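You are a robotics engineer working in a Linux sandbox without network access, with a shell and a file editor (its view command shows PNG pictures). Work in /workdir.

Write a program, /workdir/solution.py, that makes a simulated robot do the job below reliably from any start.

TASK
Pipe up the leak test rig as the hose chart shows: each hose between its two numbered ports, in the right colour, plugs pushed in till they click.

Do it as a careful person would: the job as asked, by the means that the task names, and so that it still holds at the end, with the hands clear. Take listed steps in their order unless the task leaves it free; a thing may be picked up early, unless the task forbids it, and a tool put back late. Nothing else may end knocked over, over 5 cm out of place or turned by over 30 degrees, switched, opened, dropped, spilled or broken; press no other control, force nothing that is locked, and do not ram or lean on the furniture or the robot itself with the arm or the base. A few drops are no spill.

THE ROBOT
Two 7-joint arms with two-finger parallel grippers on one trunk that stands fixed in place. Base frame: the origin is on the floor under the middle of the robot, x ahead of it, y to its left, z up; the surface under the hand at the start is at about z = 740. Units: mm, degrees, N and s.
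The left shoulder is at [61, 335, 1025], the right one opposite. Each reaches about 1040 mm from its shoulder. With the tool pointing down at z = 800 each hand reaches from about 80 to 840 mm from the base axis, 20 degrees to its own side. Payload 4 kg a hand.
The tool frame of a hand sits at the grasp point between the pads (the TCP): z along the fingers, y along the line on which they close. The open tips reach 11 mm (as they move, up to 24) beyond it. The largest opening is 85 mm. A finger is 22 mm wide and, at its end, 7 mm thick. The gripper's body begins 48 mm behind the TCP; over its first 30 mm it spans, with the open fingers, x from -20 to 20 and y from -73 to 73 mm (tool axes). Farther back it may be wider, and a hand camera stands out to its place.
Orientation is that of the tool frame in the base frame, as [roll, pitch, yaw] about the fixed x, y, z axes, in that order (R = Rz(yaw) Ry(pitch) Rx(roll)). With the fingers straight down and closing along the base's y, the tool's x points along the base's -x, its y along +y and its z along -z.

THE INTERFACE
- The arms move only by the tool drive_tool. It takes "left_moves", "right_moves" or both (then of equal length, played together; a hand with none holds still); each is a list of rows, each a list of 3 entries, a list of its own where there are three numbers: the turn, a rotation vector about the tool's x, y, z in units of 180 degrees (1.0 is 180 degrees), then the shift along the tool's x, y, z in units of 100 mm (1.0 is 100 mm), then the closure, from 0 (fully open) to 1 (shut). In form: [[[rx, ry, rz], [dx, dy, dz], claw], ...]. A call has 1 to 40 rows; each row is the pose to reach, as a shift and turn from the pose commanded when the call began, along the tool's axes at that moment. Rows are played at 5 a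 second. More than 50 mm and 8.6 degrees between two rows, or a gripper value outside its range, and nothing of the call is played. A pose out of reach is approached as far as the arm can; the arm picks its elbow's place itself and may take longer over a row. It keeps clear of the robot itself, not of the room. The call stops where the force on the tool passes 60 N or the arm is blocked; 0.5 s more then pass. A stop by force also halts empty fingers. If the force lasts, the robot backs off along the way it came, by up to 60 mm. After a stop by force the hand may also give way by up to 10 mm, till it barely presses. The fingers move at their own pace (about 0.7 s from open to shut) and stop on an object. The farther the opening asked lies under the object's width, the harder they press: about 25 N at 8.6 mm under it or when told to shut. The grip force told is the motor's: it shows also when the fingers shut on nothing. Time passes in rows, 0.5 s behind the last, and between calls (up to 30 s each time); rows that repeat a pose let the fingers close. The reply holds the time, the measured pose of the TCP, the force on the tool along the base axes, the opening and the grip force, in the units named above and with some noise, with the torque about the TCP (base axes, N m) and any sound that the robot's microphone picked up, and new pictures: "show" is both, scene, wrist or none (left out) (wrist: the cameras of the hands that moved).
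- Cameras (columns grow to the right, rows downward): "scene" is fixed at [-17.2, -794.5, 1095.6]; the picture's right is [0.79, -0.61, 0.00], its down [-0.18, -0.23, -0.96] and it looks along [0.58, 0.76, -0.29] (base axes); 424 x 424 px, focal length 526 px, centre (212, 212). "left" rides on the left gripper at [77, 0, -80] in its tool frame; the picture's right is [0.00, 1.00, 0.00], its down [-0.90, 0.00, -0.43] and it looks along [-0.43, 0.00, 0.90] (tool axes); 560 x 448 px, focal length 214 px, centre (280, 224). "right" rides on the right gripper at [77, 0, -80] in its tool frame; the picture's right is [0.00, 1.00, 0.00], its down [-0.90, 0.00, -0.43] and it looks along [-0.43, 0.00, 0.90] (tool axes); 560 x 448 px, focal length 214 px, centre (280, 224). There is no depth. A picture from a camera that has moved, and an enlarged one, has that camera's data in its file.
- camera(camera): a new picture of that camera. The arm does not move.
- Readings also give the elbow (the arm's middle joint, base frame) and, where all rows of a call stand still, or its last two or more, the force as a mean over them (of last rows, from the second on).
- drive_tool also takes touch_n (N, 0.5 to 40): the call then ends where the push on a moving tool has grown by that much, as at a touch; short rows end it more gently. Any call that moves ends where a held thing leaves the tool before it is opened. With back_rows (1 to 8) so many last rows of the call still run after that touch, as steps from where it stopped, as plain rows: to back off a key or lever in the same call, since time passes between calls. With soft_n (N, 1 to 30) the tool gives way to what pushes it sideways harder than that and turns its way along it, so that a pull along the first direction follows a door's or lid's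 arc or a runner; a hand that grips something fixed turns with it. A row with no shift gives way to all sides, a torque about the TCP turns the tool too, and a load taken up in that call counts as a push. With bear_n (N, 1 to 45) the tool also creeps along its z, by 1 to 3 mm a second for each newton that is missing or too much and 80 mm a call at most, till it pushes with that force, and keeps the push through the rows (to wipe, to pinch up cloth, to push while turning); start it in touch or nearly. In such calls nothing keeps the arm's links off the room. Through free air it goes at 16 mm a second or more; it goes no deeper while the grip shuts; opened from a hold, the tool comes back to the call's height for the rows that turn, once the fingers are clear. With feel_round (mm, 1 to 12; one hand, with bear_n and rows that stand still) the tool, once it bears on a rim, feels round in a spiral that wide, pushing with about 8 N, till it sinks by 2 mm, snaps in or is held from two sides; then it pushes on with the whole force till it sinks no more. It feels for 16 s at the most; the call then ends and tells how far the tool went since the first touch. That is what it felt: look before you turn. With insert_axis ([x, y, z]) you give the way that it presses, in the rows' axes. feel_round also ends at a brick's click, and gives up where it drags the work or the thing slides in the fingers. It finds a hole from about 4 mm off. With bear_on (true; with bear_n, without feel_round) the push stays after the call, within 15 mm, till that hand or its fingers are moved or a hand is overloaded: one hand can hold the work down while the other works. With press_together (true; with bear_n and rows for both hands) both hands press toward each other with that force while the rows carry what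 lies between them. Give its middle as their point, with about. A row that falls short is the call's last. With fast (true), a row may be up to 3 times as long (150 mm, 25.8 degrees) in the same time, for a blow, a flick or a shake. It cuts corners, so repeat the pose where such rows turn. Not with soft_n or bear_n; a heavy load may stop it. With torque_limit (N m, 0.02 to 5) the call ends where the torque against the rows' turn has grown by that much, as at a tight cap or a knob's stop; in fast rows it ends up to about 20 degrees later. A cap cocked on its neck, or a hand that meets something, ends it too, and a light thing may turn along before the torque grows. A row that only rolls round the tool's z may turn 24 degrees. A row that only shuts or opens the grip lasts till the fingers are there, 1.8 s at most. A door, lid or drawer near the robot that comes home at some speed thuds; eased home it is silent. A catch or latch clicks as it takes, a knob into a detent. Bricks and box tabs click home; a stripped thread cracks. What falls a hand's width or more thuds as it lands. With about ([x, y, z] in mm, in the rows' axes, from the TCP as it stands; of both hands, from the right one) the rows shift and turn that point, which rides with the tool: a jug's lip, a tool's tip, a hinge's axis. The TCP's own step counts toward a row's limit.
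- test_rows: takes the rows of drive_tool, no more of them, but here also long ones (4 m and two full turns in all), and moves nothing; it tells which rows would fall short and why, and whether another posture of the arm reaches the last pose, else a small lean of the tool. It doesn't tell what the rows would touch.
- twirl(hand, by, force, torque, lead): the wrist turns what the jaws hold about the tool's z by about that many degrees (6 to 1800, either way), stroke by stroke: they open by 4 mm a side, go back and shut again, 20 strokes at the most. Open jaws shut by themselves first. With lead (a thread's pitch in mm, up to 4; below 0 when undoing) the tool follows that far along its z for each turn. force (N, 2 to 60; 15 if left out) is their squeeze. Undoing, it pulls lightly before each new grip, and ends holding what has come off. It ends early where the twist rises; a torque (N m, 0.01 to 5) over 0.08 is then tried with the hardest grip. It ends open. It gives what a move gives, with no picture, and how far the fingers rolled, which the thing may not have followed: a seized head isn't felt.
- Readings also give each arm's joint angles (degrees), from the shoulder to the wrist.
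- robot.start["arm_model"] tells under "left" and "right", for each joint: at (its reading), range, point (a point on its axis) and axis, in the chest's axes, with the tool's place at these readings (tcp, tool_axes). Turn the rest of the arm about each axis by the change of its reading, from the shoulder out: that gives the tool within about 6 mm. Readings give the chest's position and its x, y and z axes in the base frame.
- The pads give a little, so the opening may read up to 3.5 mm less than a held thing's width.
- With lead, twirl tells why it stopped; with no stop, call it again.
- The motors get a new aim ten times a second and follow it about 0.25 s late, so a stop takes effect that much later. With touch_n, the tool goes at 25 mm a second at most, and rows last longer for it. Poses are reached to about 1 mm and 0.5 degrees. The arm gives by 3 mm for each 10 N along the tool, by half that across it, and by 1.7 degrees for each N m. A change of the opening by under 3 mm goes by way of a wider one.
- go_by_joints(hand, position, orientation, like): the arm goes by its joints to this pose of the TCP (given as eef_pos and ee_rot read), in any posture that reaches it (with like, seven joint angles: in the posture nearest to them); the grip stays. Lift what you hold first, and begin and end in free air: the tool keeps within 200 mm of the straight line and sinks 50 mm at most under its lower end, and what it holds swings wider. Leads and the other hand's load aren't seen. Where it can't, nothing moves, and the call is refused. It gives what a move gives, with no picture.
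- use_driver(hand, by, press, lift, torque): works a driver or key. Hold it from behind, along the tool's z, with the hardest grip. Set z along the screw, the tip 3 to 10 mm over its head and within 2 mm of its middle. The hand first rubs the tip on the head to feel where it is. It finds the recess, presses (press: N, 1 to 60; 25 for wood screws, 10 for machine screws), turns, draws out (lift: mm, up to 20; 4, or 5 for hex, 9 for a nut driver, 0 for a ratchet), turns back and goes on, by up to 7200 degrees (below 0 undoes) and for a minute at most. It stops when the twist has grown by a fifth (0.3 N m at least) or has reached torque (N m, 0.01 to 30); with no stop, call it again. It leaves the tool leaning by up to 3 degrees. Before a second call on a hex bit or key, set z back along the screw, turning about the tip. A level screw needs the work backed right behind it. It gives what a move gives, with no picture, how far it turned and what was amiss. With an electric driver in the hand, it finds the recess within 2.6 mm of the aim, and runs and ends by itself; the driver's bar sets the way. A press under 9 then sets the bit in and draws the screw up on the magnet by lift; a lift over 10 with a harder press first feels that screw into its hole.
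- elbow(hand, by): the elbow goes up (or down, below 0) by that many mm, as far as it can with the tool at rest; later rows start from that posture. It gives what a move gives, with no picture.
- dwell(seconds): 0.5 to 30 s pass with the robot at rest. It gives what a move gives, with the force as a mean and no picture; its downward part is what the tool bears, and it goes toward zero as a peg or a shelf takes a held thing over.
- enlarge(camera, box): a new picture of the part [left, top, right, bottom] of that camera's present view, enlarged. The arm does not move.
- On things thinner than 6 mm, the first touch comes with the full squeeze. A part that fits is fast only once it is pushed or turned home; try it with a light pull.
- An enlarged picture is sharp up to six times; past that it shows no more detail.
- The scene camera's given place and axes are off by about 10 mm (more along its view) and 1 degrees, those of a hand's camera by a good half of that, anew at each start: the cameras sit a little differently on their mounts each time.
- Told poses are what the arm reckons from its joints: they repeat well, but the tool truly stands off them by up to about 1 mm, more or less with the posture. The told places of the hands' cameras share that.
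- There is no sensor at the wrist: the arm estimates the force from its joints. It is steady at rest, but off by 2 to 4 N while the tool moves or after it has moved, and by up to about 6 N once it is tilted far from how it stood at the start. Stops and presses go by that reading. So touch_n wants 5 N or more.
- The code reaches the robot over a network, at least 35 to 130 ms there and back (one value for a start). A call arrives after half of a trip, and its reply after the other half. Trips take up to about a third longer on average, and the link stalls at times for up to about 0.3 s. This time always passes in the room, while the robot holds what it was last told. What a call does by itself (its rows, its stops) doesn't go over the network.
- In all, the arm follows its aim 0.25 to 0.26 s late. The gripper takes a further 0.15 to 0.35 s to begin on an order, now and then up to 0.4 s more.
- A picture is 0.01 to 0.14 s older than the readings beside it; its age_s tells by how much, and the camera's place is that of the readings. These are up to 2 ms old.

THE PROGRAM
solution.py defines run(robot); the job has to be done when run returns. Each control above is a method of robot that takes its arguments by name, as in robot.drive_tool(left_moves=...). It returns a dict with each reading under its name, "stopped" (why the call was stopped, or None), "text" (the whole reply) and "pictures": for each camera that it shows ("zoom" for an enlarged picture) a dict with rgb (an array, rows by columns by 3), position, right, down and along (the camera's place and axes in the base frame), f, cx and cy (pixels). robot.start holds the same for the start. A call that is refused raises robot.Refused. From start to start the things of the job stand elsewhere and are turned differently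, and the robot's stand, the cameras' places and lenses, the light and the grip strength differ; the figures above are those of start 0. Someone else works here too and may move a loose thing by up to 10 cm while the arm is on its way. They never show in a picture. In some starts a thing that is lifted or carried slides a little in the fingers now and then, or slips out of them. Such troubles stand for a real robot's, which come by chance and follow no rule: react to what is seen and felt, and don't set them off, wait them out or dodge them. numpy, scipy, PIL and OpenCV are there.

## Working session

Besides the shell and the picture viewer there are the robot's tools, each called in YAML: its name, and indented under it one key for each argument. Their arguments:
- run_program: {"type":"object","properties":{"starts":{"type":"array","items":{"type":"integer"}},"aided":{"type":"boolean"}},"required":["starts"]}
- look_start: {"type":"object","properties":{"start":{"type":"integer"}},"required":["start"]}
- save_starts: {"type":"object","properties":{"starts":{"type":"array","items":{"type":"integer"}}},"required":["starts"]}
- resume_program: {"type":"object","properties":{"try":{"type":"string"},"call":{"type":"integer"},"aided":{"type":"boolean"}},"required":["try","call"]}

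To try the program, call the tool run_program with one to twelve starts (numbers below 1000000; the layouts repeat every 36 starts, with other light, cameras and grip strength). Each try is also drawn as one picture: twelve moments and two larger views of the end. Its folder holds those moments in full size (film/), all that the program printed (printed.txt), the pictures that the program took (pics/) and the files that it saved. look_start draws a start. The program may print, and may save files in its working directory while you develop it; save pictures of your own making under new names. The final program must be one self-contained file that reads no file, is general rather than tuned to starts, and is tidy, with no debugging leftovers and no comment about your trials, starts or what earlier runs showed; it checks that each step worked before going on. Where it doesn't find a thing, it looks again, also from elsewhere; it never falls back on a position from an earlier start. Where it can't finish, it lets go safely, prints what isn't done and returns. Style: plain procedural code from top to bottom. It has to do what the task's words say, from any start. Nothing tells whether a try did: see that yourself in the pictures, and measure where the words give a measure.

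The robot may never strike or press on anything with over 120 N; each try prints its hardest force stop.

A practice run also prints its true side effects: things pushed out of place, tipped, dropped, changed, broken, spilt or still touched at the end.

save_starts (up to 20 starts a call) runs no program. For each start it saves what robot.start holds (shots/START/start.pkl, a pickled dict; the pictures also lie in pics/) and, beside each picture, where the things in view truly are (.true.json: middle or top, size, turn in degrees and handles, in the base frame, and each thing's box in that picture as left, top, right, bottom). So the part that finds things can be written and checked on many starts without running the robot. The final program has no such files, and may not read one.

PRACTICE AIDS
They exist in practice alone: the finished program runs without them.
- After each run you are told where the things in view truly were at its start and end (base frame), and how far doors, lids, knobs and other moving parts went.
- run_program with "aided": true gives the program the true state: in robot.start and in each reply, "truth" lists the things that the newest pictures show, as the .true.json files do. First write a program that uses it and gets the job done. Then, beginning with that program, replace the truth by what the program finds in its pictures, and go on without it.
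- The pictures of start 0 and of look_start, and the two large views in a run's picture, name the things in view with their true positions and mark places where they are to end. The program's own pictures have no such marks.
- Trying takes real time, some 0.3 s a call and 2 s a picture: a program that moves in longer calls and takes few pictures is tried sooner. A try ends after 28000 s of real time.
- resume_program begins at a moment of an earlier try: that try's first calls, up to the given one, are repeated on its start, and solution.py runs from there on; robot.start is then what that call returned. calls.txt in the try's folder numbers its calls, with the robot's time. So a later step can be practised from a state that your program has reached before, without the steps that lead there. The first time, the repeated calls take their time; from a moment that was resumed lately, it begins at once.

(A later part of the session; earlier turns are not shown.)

View /workdir/v/end39_red.png

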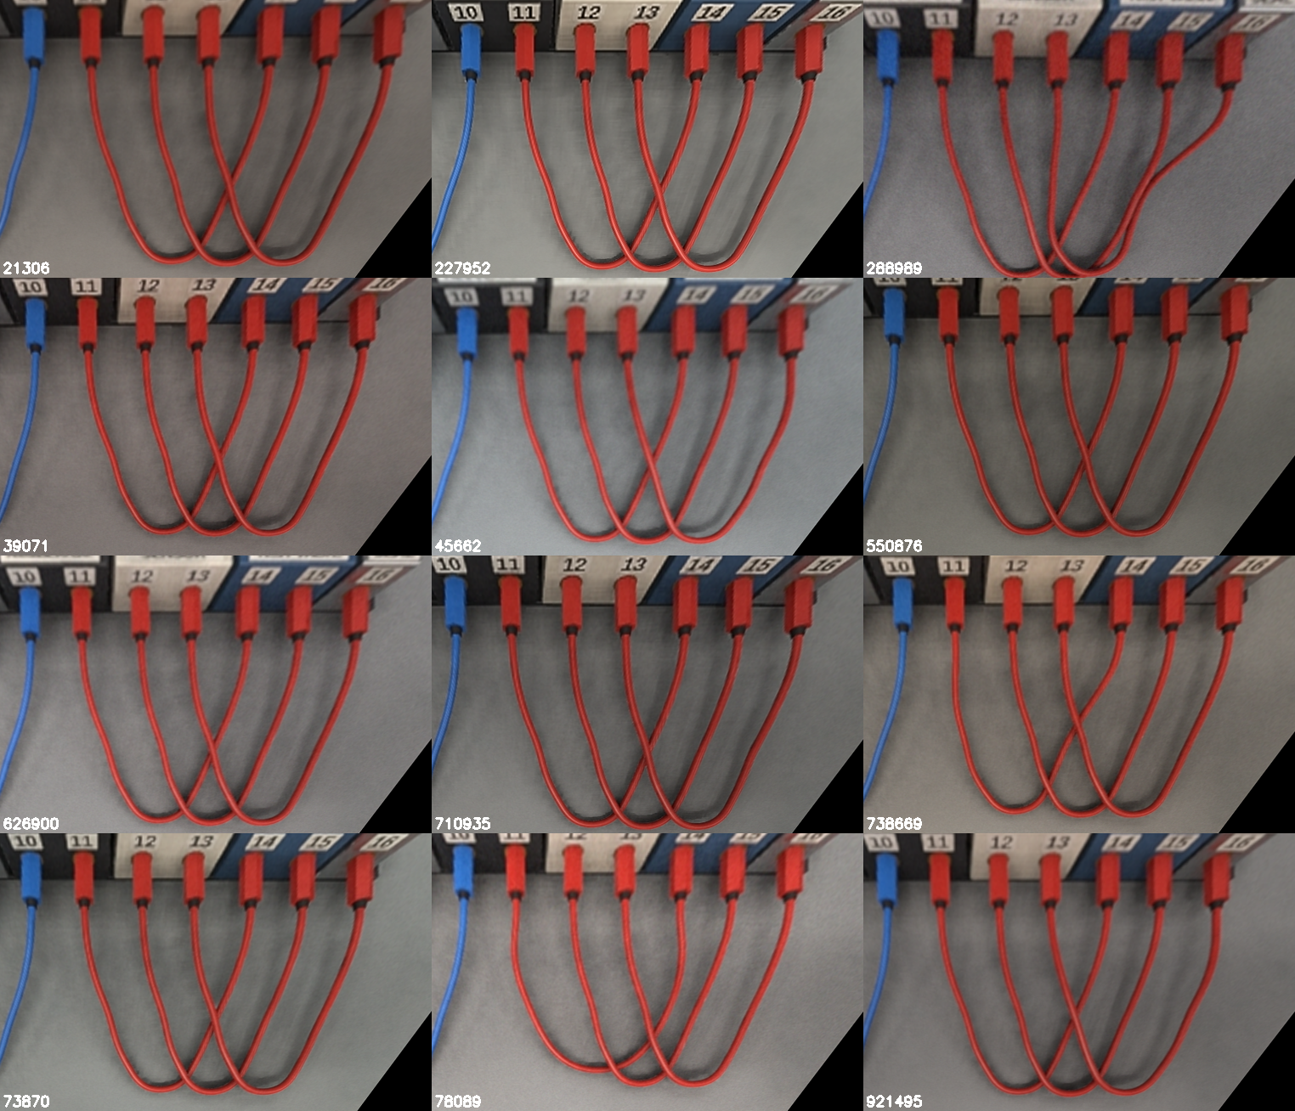

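run_program:
  starts: [388494,523275,700720,234025,615969,279226,758944,350594,593169,9035,785079,103848]

```text
start 388494: the program ran to its end; ended at 1233 s after 904 calls; force stops 0; side effects: none; picture: runs/040_start388494/film.png
truly, at the start (base frame, mm): yellow hose middle [467.0, 407.0, 748.0]; yellow hose plug middle [556.0, 482.0, 749.0], turned -62.0 degrees; yellow hose plug middle [579.0, 430.0, 748.0], turned -64.0 degrees; yellow hose middle [468.0, 272.0, 744.0]; yellow hose plug middle [581.0, 280.0, 748.0], turned -98.0 degrees; yellow hose plug middle [575.0, 234.0, 748.0], turned -98.0 degrees; blue hose middle [438.0, 395.0, 747.0]; blue hose plug middle [548.0, 374.0, 749.0], turned -111.0 degrees; blue hose plug middle [535.0, 337.0, 748.0], turned -112.0 degrees; blue hose middle [476.0, 147.0, 744.0]; blue hose plug middle [589.0, 153.0, 748.0], turned -98.0 degrees; blue hose plug middle [582.0, 108.0, 748.0], turned -98.0 degrees; blue hose middle [529.0, -42.0, 744.0]; blue hose plug middle [641.0, -23.0, 748.0], turned -92.0 degrees; blue hose plug middle [639.0, -69.0, 748.0], turned -92.0 degrees; red hose middle [457.0, 50.0, 744.0]
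truly, at the end (base frame, mm): yellow hose middle [584.0, 321.0, 762.0]; yellow hose plug middle [680.0, 390.0, 770.0], turned -88.0 degrees; yellow hose plug middle [680.0, 302.0, 770.0], turned -92.0 degrees; yellow hose middle [570.0, 387.0, 754.0]; yellow hose plug middle [680.0, 433.0, 769.0], turned -90.0 degrees; yellow hose plug middle [680.0, 344.0, 769.0], turned -90.0 degrees; blue hose middle [570.0, 167.0, 759.0]; blue hose plug middle [680.0, 123.0, 769.0], turned 90.0 degrees; blue hose plug middle [680.0, 212.0, 769.0], turned 91.0 degrees; blue hose middle [577.0, 170.0, 755.0]; blue hose plug middle [680.0, 259.0, 769.0], turned -89.0 degrees; blue hose plug middle [680.0, 82.0, 770.0], turned -91.0 degrees; blue hose middle [572.0, 101.0, 760.0]; blue hose plug middle [680.0, 165.0, 769.0], turned -89.0 degrees; blue hose plug middle [680.0, 35.0, 770.0], turned -90.0 degrees; red hose middle [572.0, -164.0, 759.0]
All hoses are plugged in as the chart shows.

start 523275: the program ran to its end; ended at 1145 s after 891 calls; force stops 0; side effects: none; picture: runs/040_start523275/film.png
truly, at the start (base frame, mm): yellow hose middle [431.0, 269.0, 744.0]; yellow hose plug middle [536.0, 313.0, 748.0], turned -79.0 degrees; yellow hose plug middle [545.0, 268.0, 748.0], turned -79.0 degrees; yellow hose middle [418.0, 44.0, 746.0]; yellow hose plug middle [529.0, 14.0, 749.0], turned 88.0 degrees; yellow hose plug middle [530.0, 72.0, 749.0], turned 91.0 degrees; blue hose middle [431.0, 135.0, 744.0]; blue hose plug middle [514.0, 214.0, 748.0], turned -59.0 degrees; blue hose plug middle [541.0, 169.0, 748.0], turned -61.0 degrees; blue hose middle [479.0, -19.0, 744.0]; blue hose plug middle [590.0, 5.0, 748.0], turned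 -88.0 degrees; blue hose plug middle [591.0, -39.0, 748.0], turned -89.0 degrees; blue hose middle [417.0, -204.0, 746.0]; blue hose plug middle [528.0, -198.0, 748.0], turned -98.0 degrees; blue hose plug middle [528.0, -223.0, 748.0], turned -91.0 degrees; red hose middle [409.0, -156.0, 746.0]
truly, at the end (base frame, mm): yellow hose middle [520.0, 238.0, 756.0]; yellow hose plug middle [630.0, 283.0, 770.0], turned -90.0 degrees; yellow hose plug middle [630.0, 194.0, 770.0], turned -90.0 degrees; yellow hose middle [520.0, 196.0, 762.0]; yellow hose plug middle [630.0, 152.0, 770.0], turned 91.0 degrees; yellow hose plug middle [630.0, 241.0, 770.0], turned 90.0 degrees; blue hose middle [520.0, 18.0, 758.0]; blue hose plug middle [630.0, 63.0, 770.0], turned -90.0 degrees; blue hose plug middle [630.0, -26.0, 770.0], turned -90.0 degrees; blue hose middle [527.0, 21.0, 756.0]; blue hose plug middle [630.0, 109.0, 770.0], turned -89.0 degrees; blue hose plug middle [630.0, -68.0, 770.0], turned -92.0 degrees; blue hose middle [522.0, -49.0, 761.0]; blue hose plug middle [630.0, 15.0, 770.0], turned -89.0 degrees; blue hose plug middle [630.0, -115.0, 770.0], turned -91.0 degrees; red hose middle [523.0, -314.0, 764.0]
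All hoses are plugged in as the chart shows.

start 700720: the program ran to its end; ended at 1164 s after 883 calls; force stops 0; side effects: none; picture: runs/040_start700720/film.png
truly, at the start (base frame, mm): yellow hose middle [505.0, 293.0, 746.0]; yellow hose plug middle [616.0, 314.0, 748.0], turned -90.0 degrees; yellow hose plug middle [617.0, 285.0, 748.0], turned -83.0 degrees; yellow hose middle [536.0, 76.0, 744.0]; yellow hose plug middle [645.0, 109.0, 748.0], turned -85.0 degrees; yellow hose plug middle [649.0, 64.0, 748.0], turned -85.0 degrees; blue hose middle [487.0, 230.0, 744.0]; blue hose plug middle [585.0, 180.0, 748.0], turned -129.0 degrees; blue hose plug middle [577.0, 163.0, 748.0], turned -117.0 degrees; blue hose middle [512.0, 8.0, 744.0]; blue hose plug middle [625.0, 23.0, 748.0], turned -94.0 degrees; blue hose plug middle [622.0, -23.0, 748.0], turned -94.0 degrees; blue hose middle [412.0, -162.0, 744.0]; blue hose plug middle [524.0, -146.0, 748.0], turned -94.0 degrees; blue hose plug middle [522.0, -191.0, 748.0], turned -93.0 degrees; red hose middle [524.0, -111.0, 745.0]
truly, at the end (base frame, mm): yellow hose middle [585.0, 171.0, 763.0]; yellow hose plug middle [680.0, 240.0, 770.0], turned -88.0 degrees; yellow hose plug middle [680.0, 152.0, 770.0], turned -92.0 degrees; yellow hose middle [570.0, 237.0, 755.0]; yellow hose plug middle [680.0, 194.0, 770.0], turned -90.0 degrees; blue hose middle [572.0, -49.0, 762.0]; blue hose plug middle [680.0, 15.0, 770.0], turned -90.0 degrees; blue hose plug middle [680.0, -115.0, 770.0], turned -91.0 degrees; blue hose middle [577.0, 21.0, 756.0]; blue hose plug middle [680.0, 109.0, 770.0], turned -89.0 degrees; blue hose plug middle [680.0, -68.0, 770.0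], turned -92.0 degrees; blue hose middle [570.0, 18.0, 758.0]; blue hose plug middle [680.0, 62.0, 770.0], turned -90.0 degrees; blue hose plug middle [680.0, -27.0, 770.0], turned -90.0 degrees; red hose middle [587.0, -234.0, 762.0]; red hose plug middle [680.0, -205.0, 770.0], turned -88.0 degrees
All hoses are plugged in as the chart shows.

start 234025: the program ran to its end; ended at 1144 s after 853 calls; force stops 0; side effects: none; picture: runs/040_start234025/film.png
truly, at the start (base frame, mm): yellow hose middle [420.0, 237.0, 744.0]; yellow hose plug middle [507.0, 310.0, 748.0], turned -62.0 degrees; yellow hose plug middle [529.0, 269.0, 748.0], turned -62.0 degrees; yellow hose middle [474.0, 115.0, 744.0]; yellow hose plug middle [585.0, 140.0, 748.0], turned -89.0 degrees; yellow hose plug middle [585.0, 94.0, 748.0], turned -89.0 degrees; blue hose middle [503.0, 238.0, 752.0]; blue hose plug middle [615.0, 251.0, 748.0], turned -97.0 degrees; blue hose plug middle [610.0, 205.0, 749.0], turned -96.0 degrees; blue hose middle [527.0, 15.0, 744.0]; blue hose plug middle [641.0, 25.0, 748.0], turned -97.0 degrees; blue hose plug middle [636.0, -21.0, 748.0], turned -96.0 degrees; blue hose middle [457.0, -188.0, 744.0]; blue hose plug middle [571.0, -186.0, 748.0], turned -101.0 degrees; blue hose plug middle [562.0, -231.0, 748.0], turned -101.0 degrees; red hose middle [467.0, -99.0, 744.0]
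truly, at the end (base frame, mm): yellow hose middle [570.0, 238.0, 756.0]; yellow hose plug middle [680.0, 282.0, 770.0], turned -89.0 degrees; yellow hose plug middle [680.0, 193.0, 770.0], turned -90.0 degrees; yellow hose middle [570.0, 196.0, 758.0]; yellow hose plug middle [680.0, 240.0, 770.0], turned -90.0 degrees; yellow hose plug middle [680.0, 151.0, 770.0], turned -90.0 degrees; blue hose middle [570.0, 17.0, 762.0]; blue hose plug middle [680.0, 62.0, 770.0], turned -89.0 degrees; blue hose plug middle [680.0, -26.0, 770.0], turned -91.0 degrees; blue hose middle [577.0, 20.0, 756.0]; blue hose plug middle [680.0, 109.0, 770.0], turned -88.0 degrees; blue hose plug middle [680.0, -68.0, 770.0], turned -91.0 degrees; blue hose middle [572.0, -50.0, 760.0]; blue hose plug middle [680.0, 15.0, 770.0], turned -89.0 degrees; blue hose plug middle [680.0, -115.0, 770.0], turned -90.0 degrees; red hose middle [572.0, -314.0, 760.0]
All hoses are plugged in as the chart shows.

start 615969: the program ran to its end; ended at 1287 s after 987 calls; force stops 0; side effects: none; picture: runs/040_start615969/film.png
truly, at the start (base frame, mm): yellow hose middle [549.0, 366.0, 746.0]; yellow hose plug middle [644.0, 427.0, 748.0], turned -69.0 degrees; yellow hose plug middle [660.0, 390.0, 748.0], turned -67.0 degrees; yellow hose middle [581.0, 212.0, 744.0]; yellow hose plug middle [691.0, 240.0, 748.0], turned -88.0 degrees; yellow hose plug middle [693.0, 194.0, 748.0], turned -88.0 degrees; blue hose middle [478.0, 314.0, 745.0]; blue hose plug middle [595.0, 325.0, 749.0], turned -98.0 degrees; blue hose plug middle [578.0, 252.0, 748.0], turned -109.0 degrees; blue hose middle [521.0, 138.0, 744.0]; blue hose plug middle [634.0, 133.0, 748.0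], turned -104.0 degrees; blue hose plug middle [623.0, 89.0, 748.0], turned -104.0 degrees; blue hose middle [462.0, -89.0, 744.0]; blue hose plug middle [568.0, -48.0, 748.0], turned -81.0 degrees; blue hose plug middle [576.0, -93.0, 748.0], turned -81.0 degrees; red hose middle [539.0, -8.0, 744.0]
truly, at the end (base frame, mm): yellow hose middle [620.0, 297.0, 761.0]; yellow hose plug middle [730.0, 252.0, 769.0], turned 92.0 degrees; yellow hose plug middle [730.0, 340.0, 770.0], turned 90.0 degrees; yellow hose middle [620.0, 338.0, 756.0]; yellow hose plug middle [730.0, 383.0, 770.0], turned -90.0 degrees; yellow hose plug middle [730.0, 293.0, 770.0], turned -90.0 degrees; blue hose middle [622.0, 50.0, 761.0]; blue hose plug middle [730.0, 115.0, 770.0], turned -89.0 degrees; blue hose plug middle [730.0, -15.0, 770.0], turned -91.0 degrees; blue hose middle [627.0, 120.0, 756.0]; blue hose plug middle [730.0, 209.0, 770.0], turned -88.0 degrees; blue hose plug middle [730.0, 32.0, 770.0], turned -90.0 degrees; blue hose middle [620.0, 118.0, 758.0]; blue hose plug middle [730.0, 162.0, 770.0], turned -90.0 degrees; blue hose plug middle [730.0, 73.0, 770.0], turned -90.0 degrees; red hose middle [622.0, -170.0, 758.0]
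All hoses are plugged in as the chart shows.

start 279226: the program ran to its end; ended at 1288 s after 957 calls; force stops 0; side effects: none; picture: runs/040_start279226/film.png
truly, at the start (base frame, mm): yellow hose middle [500.0, 389.0, 744.0]; yellow hose plug middle [605.0, 432.0, 748.0], turned -79.0 degrees; yellow hose plug middle [614.0, 387.0, 748.0], turned -79.0 degrees; yellow hose middle [472.0, 149.0, 744.0]; yellow hose plug middle [582.0, 167.0, 748.0], turned -91.0 degrees; yellow hose plug middle [584.0, 148.0, 748.0], turned -80.0 degrees; blue hose middle [537.0, 261.0, 744.0]; blue hose plug middle [644.0, 301.0, 748.0], turned -79.0 degrees; blue hose plug middle [648.0, 267.0, 748.0], turned -74.0 degrees; blue hose middle [538.0, 208.0, 746.0]; blue hose plug middle [651.0, 211.0, 748.0], turned -100.0 degrees; blue hose plug middle [645.0, 170.0, 748.0], turned -98.0 degrees; blue hose middle [551.0, -71.0, 744.0]; blue hose plug middle [665.0, -68.0, 748.0], turned -100.0 degrees; blue hose plug middle [657.0, -113.0, 748.0], turned -100.0 degrees; red hose middle [566.0, 28.0, 744.0]
truly, at the end (base frame, mm): yellow hose middle [620.0, 338.0, 756.0]; yellow hose plug middle [730.0, 383.0, 770.0], turned -90.0 degrees; yellow hose plug middle [730.0, 294.0, 770.0], turned -89.0 degrees; yellow hose middle [620.0, 296.0, 759.0]; yellow hose plug middle [730.0, 341.0, 770.0], turned -90.0 degrees; yellow hose plug middle [730.0, 252.0, 770.0], turned -90.0 degrees; blue hose middle [622.0, 50.0, 761.0]; blue hose plug middle [730.0, 116.0, 770.0], turned -90.0 degrees; blue hose plug middle [730.0, -15.0, 770.0], turned -90.0 degrees; blue hose middle [627.0, 121.0, 756.0]; blue hose plug middle [730.0, 209.0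, 770.0], turned -89.0 degrees; blue hose plug middle [730.0, 32.0, 770.0], turned -91.0 degrees; blue hose middle [620.0, 118.0, 758.0]; blue hose plug middle [730.0, 163.0, 770.0], turned -90.0 degrees; blue hose plug middle [730.0, 74.0, 770.0], turned -90.0 degrees; red hose middle [623.0, -215.0, 759.0]
A yellow hose was not carried all the way; looking again.
All hoses are plugged in as the chart shows.

start 758944: the program ran to its end; ended at 1340 s after 1056 calls; force stops 0; side effects: none; picture: runs/040_start758944/film.png
truly, at the start (base frame, mm): yellow hose middle [491.0, 400.0, 748.0]; yellow hose plug middle [464.0, 511.0, 748.0], turned 3.0 degrees; yellow hose plug middle [498.0, 511.0, 748.0], turned 8.0 degrees; yellow hose middle [493.0, 284.0, 744.0]; yellow hose plug middle [606.0, 273.0, 748.0], turned -107.0 degrees; yellow hose plug middle [593.0, 229.0, 748.0], turned -107.0 degrees; blue hose middle [504.0, 343.0, 746.0]; blue hose plug middle [614.0, 372.0, 748.0], turned -88.0 degrees; blue hose plug middle [616.0, 321.0, 748.0], turned -89.0 degrees; blue hose middle [516.0, 165.0, 744.0]; blue hose plug middle [630.0, 162.0, 748.0], turned -103.0 degrees; blue hose plug middle [619.0, 118.0, 748.0], turned -103.0 degrees; blue hose middle [434.0, -13.0, 744.0]; blue hose plug middle [550.0, -4.0, 754.0], turned -97.0 degrees; blue hose plug middle [534.0, -72.0, 748.0], turned -108.0 degrees; red hose middle [523.0, 18.0, 746.0]
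truly, at the end (base frame, mm): yellow hose middle [588.0, 316.0, 764.0]; yellow hose plug middle [680.0, 390.0, 770.0], turned -88.0 degrees; yellow hose plug middle [680.0, 302.0, 770.0], turned -92.0 degrees; yellow hose middle [570.0, 384.0, 758.0]; yellow hose plug middle [680.0, 343.0, 770.0], turned 90.0 degrees; yellow hose plug middle [680.0, 432.0, 770.0], turned 90.0 degrees; blue hose middle [570.0, 168.0, 758.0]; blue hose plug middle [680.0, 212.0, 770.0], turned -90.0 degrees; blue hose plug middle [680.0, 124.0, 769.0], turned -90.0 degrees; blue hose middle [577.0, 170.0, 755.0]; blue hose plug middle [680.0, 259.0, 770.0], turned -89.0 degrees; blue hose plug middle [680.0, 82.0, 770.0], turned -90.0 degrees; blue hose middle [572.0, 100.0, 763.0]; blue hose plug middle [680.0, 35.0, 770.0], turned 90.0 degrees; blue hose plug middle [680.0, 165.0, 770.0], turned 90.0 degrees; red hose middle [572.0, -120.0, 761.0]
All hoses are plugged in as the chart shows.

start 350594: the program ran to its end; ended at 1300 s after 952 calls; force stops 0; side effects: none; picture: runs/040_start350594/film.png
truly, at the start (base frame, mm): yellow hose middle [533.0, 491.0, 744.0]; yellow hose plug middle [639.0, 449.0, 748.0], turned -123.0 degrees; yellow hose plug middle [614.0, 411.0, 748.0], turned -123.0 degrees; yellow hose middle [469.0, 191.0, 744.0]; yellow hose plug middle [582.0, 201.0, 748.0], turned -96.0 degrees; yellow hose plug middle [577.0, 156.0, 748.0], turned -96.0 degrees; blue hose middle [507.0, 269.0, 744.0]; blue hose plug middle [618.0, 295.0, 748.0], turned -89.0 degrees; blue hose plug middle [619.0, 249.0, 748.0], turned -89.0 degrees; blue hose middle [577.0, 75.0, 744.0]; blue hose plug middle [666.0, 145.0, 748.0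], turned -63.0 degrees; blue hose plug middle [688.0, 104.0, 748.0], turned -64.0 degrees; blue hose middle [510.0, -123.0, 744.0]; blue hose plug middle [618.0, -105.0, 748.0], turned -93.0 degrees; blue hose plug middle [624.0, -127.0, 748.0], turned -83.0 degrees; red hose middle [480.0, 18.0, 748.0]
truly, at the end (base frame, mm): yellow hose middle [620.0, 339.0, 756.0]; yellow hose plug middle [730.0, 383.0, 770.0], turned -90.0 degrees; yellow hose plug middle [730.0, 294.0, 770.0], turned -90.0 degrees; yellow hose middle [620.0, 296.0, 759.0]; yellow hose plug middle [730.0, 341.0, 770.0], turned -90.0 degrees; yellow hose plug middle [730.0, 252.0, 770.0], turned -90.0 degrees; blue hose middle [620.0, 118.0, 758.0]; blue hose plug middle [730.0, 162.0, 770.0], turned -89.0 degrees; blue hose plug middle [730.0, 74.0, 770.0], turned -90.0 degrees; blue hose middle [627.0, 121.0, 756.0]; blue hose plug middle [730.0, 209.0, 770.0], turned -89.0 degrees; blue hose plug middle [730.0, 32.0, 770.0], turned -91.0 degrees; blue hose middle [622.0, 51.0, 761.0]; blue hose plug middle [730.0, 116.0, 770.0], turned -89.0 degrees; blue hose plug middle [730.0, -15.0, 770.0], turned -91.0 degrees; red hose middle [623.0, -170.0, 760.0]
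No click at port 1; the plug will be gripped afresh.
All hoses are plugged in as the chart shows.

start 593169: the program ran to its end; ended at 1173 s after 892 calls; force stops 0; side effects: none; picture: runs/040_start593169/film.png
truly, at the start (base frame, mm): yellow hose middle [391.0, 307.0, 744.0]; yellow hose plug middle [503.0, 326.0, 748.0], turned -92.0 degrees; yellow hose plug middle [502.0, 280.0, 748.0], turned -92.0 degrees; yellow hose middle [398.0, 133.0, 748.0]; yellow hose plug middle [505.0, 118.0, 750.0], turned 91.0 degrees; yellow hose plug middle [501.0, 93.0, 748.0], turned 61.0 degrees; blue hose middle [417.0, 218.0, 744.0]; blue hose plug middle [530.0, 229.0, 748.0], turned -96.0 degrees; blue hose plug middle [525.0, 183.0, 748.0], turned -96.0 degrees; blue hose middle [398.0, 24.0, 744.0]; blue hose plug middle [506.0, 6.0, 748.0], turned -112.0 degrees; blue hose plug middle [504.0, -14.0, 748.0], turned -100.0 degrees; blue hose middle [386.0, -249.0, 746.0]; blue hose plug middle [486.0, -188.0, 748.0], turned -70.0 degrees; blue hose plug middle [500.0, -245.0, 749.0], turned -76.0 degrees; red hose middle [415.0, -133.0, 744.0]
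truly, at the end (base frame, mm): yellow hose middle [470.0, 239.0, 756.0]; yellow hose plug middle [580.0, 283.0, 770.0], turned -90.0 degrees; yellow hose plug middle [580.0, 194.0, 770.0], turned -90.0 degrees; yellow hose middle [470.0, 196.0, 762.0]; yellow hose plug middle [580.0, 152.0, 770.0], turned 90.0 degrees; yellow hose plug middle [580.0, 241.0, 770.0], turned 90.0 degrees; blue hose middle [470.0, 19.0, 758.0]; blue hose plug middle [580.0, 63.0, 770.0], turned -90.0 degrees; blue hose plug middle [580.0, -26.0, 770.0], turned -90.0 degrees; blue hose middle [477.0, 21.0, 756.0]; blue hose plug middle [580.0, 110.0, 770.0], turned -89.0 degrees; blue hose plug middle [580.0, -68.0, 770.0], turned -91.0 degrees; blue hose middle [472.0, -49.0, 761.0]; blue hose plug middle [580.0, 16.0, 770.0], turned -90.0 degrees; blue hose plug middle [580.0, -115.0, 770.0], turned -90.0 degrees; red hose middle [473.0, -315.0, 759.0]
All hoses are plugged in as the chart shows.

start 9035: the program ran to its end; ended at 1158 s after 887 calls; force stops 0; side effects: none; picture: runs/040_start9035/film.png
truly, at the start (base frame, mm): yellow hose middle [488.0, 368.0, 744.0]; yellow hose plug middle [599.0, 340.0, 748.0], turned -116.0 degrees; yellow hose plug middle [579.0, 299.0, 748.0], turned -116.0 degrees; yellow hose middle [532.0, 111.0, 744.0]; yellow hose plug middle [645.0, 129.0, 748.0], turned -92.0 degrees; yellow hose plug middle [643.0, 84.0, 748.0], turned -93.0 degrees; blue hose middle [456.0, 164.0, 744.0]; blue hose plug middle [548.0, 230.0, 748.0], turned -66.0 degrees; blue hose plug middle [567.0, 188.0, 748.0], turned -66.0 degrees; blue hose middle [469.0, -2.0, 746.0]; blue hose plug middle [578.0, 30.0, 749.0], turned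 119.0 degrees; blue hose plug middle [556.0, 71.0, 749.0], turned 118.0 degrees; blue hose middle [465.0, -172.0, 744.0]; blue hose plug middle [578.0, -183.0, 748.0], turned -107.0 degrees; blue hose plug middle [565.0, -227.0, 748.0], turned -107.0 degrees; red hose middle [529.0, -82.0, 744.0]
truly, at the end (base frame, mm): yellow hose middle [570.0, 196.0, 762.0]; yellow hose plug middle [680.0, 152.0, 770.0], turned 90.0 degrees; yellow hose plug middle [680.0, 241.0, 770.0], turned 90.0 degrees; yellow hose middle [570.0, 239.0, 756.0]; yellow hose plug middle [680.0, 283.0, 770.0], turned -90.0 degrees; yellow hose plug middle [680.0, 194.0, 770.0], turned -90.0 degrees; blue hose middle [577.0, 21.0, 756.0]; blue hose plug middle [680.0, 110.0, 770.0], turned -89.0 degrees; blue hose plug middle [680.0, -68.0, 770.0], turned -91.0 degrees; blue hose middle [570.0, 18.0, 760.0]; blue hose plug middle [680.0, -26.0, 770.0], turned 89.0 degrees; blue hose plug middle [680.0, 63.0, 770.0], turned 90.0 degrees; blue hose middle [572.0, -48.0, 760.0]; blue hose plug middle [680.0, 16.0, 770.0], turned -90.0 degrees; blue hose plug middle [680.0, -115.0, 770.0], turned -91.0 degrees; red hose middle [573.0, -314.0, 759.0]
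All hoses are plugged in as the chart shows.

start 785079: the program ran to its end; ended at 1102 s after 852 calls; force stops 0; side effects: none; picture: runs/040_start785079/film.png
truly, at the start (base frame, mm): yellow hose middle [417.0, 379.0, 746.0]; yellow hose plug middle [529.0, 350.0, 748.0], turned -116.0 degrees; yellow hose plug middle [506.0, 309.0, 749.0], turned -115.0 degrees; yellow hose middle [475.0, 148.0, 744.0]; yellow hose plug middle [587.0, 172.0, 748.0], turned -90.0 degrees; yellow hose plug middle [587.0, 126.0, 748.0], turned -90.0 degrees; blue hose middle [512.0, 318.0, 744.0]; blue hose plug middle [626.0, 303.0, 748.0], turned -109.0 degrees; blue hose plug middle [609.0, 260.0, 748.0], turned -109.0 degrees; blue hose middle [517.0, 61.0, 744.0]; blue hose plug middle [631.0, 63.0, 748.0], turned -101.0 degrees; blue hose plug middle [622.0, 18.0, 748.0], turned -101.0 degrees; blue hose middle [445.0, -167.0, 744.0]; blue hose plug middle [545.0, -112.0, 748.0], turned -73.0 degrees; blue hose plug middle [558.0, -156.0, 748.0], turned -73.0 degrees; red hose middle [509.0, -103.0, 746.0]
truly, at the end (base frame, mm): yellow hose middle [570.0, 246.0, 758.0]; yellow hose plug middle [680.0, 290.0, 770.0], turned -90.0 degrees; yellow hose plug middle [680.0, 201.0, 770.0], turned -90.0 degrees; yellow hose middle [570.0, 288.0, 756.0]; yellow hose plug middle [680.0, 332.0, 770.0], turned -90.0 degrees; yellow hose plug middle [680.0, 243.0, 770.0], turned -90.0 degrees; blue hose middle [570.0, 68.0, 758.0]; blue hose plug middle [680.0, 112.0, 770.0], turned -90.0 degrees; blue hose plug middle [680.0, 23.0, 770.0], turned -90.0 degrees; blue hose middle [577.0, 70.0, 756.0]; blue hose plug middle [680.0, 159.0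, 770.0], turned -89.0 degrees; blue hose plug middle [680.0, -18.0, 770.0], turned -90.0 degrees; blue hose middle [572.0, 0.0, 761.0]; blue hose plug middle [680.0, 65.0, 770.0], turned -89.0 degrees; blue hose plug middle [680.0, -65.0, 770.0], turned -90.0 degrees; red hose middle [573.0, -225.0, 759.0]
All hoses are plugged in as the chart shows.

start 103848: the program ran to its end; ended at 1151 s after 883 calls; force stops 0; side effects: none; picture: runs/040_start103848/film.png
truly, at the start (base frame, mm): yellow hose middle [585.0, 387.0, 763.0]; yellow hose plug middle [674.0, 448.0, 747.0], turned -142.0 degrees; yellow hose plug middle [686.0, 435.0, 749.0], turned 24.0 degrees; yellow hose middle [524.0, 155.0, 744.0]; yellow hose plug middle [636.0, 175.0, 748.0], turned -92.0 degrees; yellow hose plug middle [635.0, 129.0, 748.0], turned -92.0 degrees; blue hose middle [568.0, 349.0, 746.0]; blue hose plug middle [618.0, 250.0, 748.0], turned -163.0 degrees; blue hose plug middle [598.0, 241.0, 748.0], turned -155.0 degrees; blue hose middle [547.0, 25.0, 744.0]; blue hose plug middle [655.0, 62.0, 748.0], turned -83.0 degrees; blue hose plug middle [661.0, 17.0, 748.0], turned -83.0 degrees; blue hose middle [534.0, -169.0, 744.0]; blue hose plug middle [645.0, -144.0, 748.0], turned -89.0 degrees; blue hose plug middle [646.0, -190.0, 748.0], turned -89.0 degrees; red hose middle [522.0, -60.0, 744.0]
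truly, at the end (base frame, mm): yellow hose middle [620.0, 246.0, 762.0]; yellow hose plug middle [730.0, 202.0, 770.0], turned 90.0 degrees; yellow hose plug middle [730.0, 291.0, 770.0], turned 90.0 degrees; yellow hose middle [620.0, 288.0, 756.0]; yellow hose plug middle [730.0, 244.0, 769.0], turned -90.0 degrees; blue hose middle [620.0, 68.0, 758.0]; blue hose plug middle [730.0, 113.0, 770.0], turned -90.0 degrees; blue hose plug middle [730.0, 24.0, 770.0], turned -90.0 degrees; blue hose middle [627.0, 70.0, 756.0]; blue hose plug middle [730.0, 159.0, 770.0], turned -89.0 degrees; blue hose plug middle [730.0, -18.0, 770.0], turned -90.0 degrees; blue hose middle [622.0, 1.0, 760.0]; blue hose plug middle [730.0, 66.0, 770.0], turned -90.0 degrees; blue hose plug middle [730.0, -65.0, 770.0], turned -90.0 degrees; red hose middle [622.0, -265.0, 759.0]; red hose plug middle [730.0, -197.0, 770.0], turned -89.0 degrees
All hoses are plugged in as the chart shows.
```

```bash
cd /workdir; python3 endv.py 40 v/end40_red.png -390 -40; python3 - <<'EOF'
from PIL import Image
im=Image.open('/workdir/v/end40_red.png'); im.resize((int(im.width*0.85),int(im.height*0.85))).save('/workdir/v/end40_red.png')
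EOF
```

```text
(no output)
```

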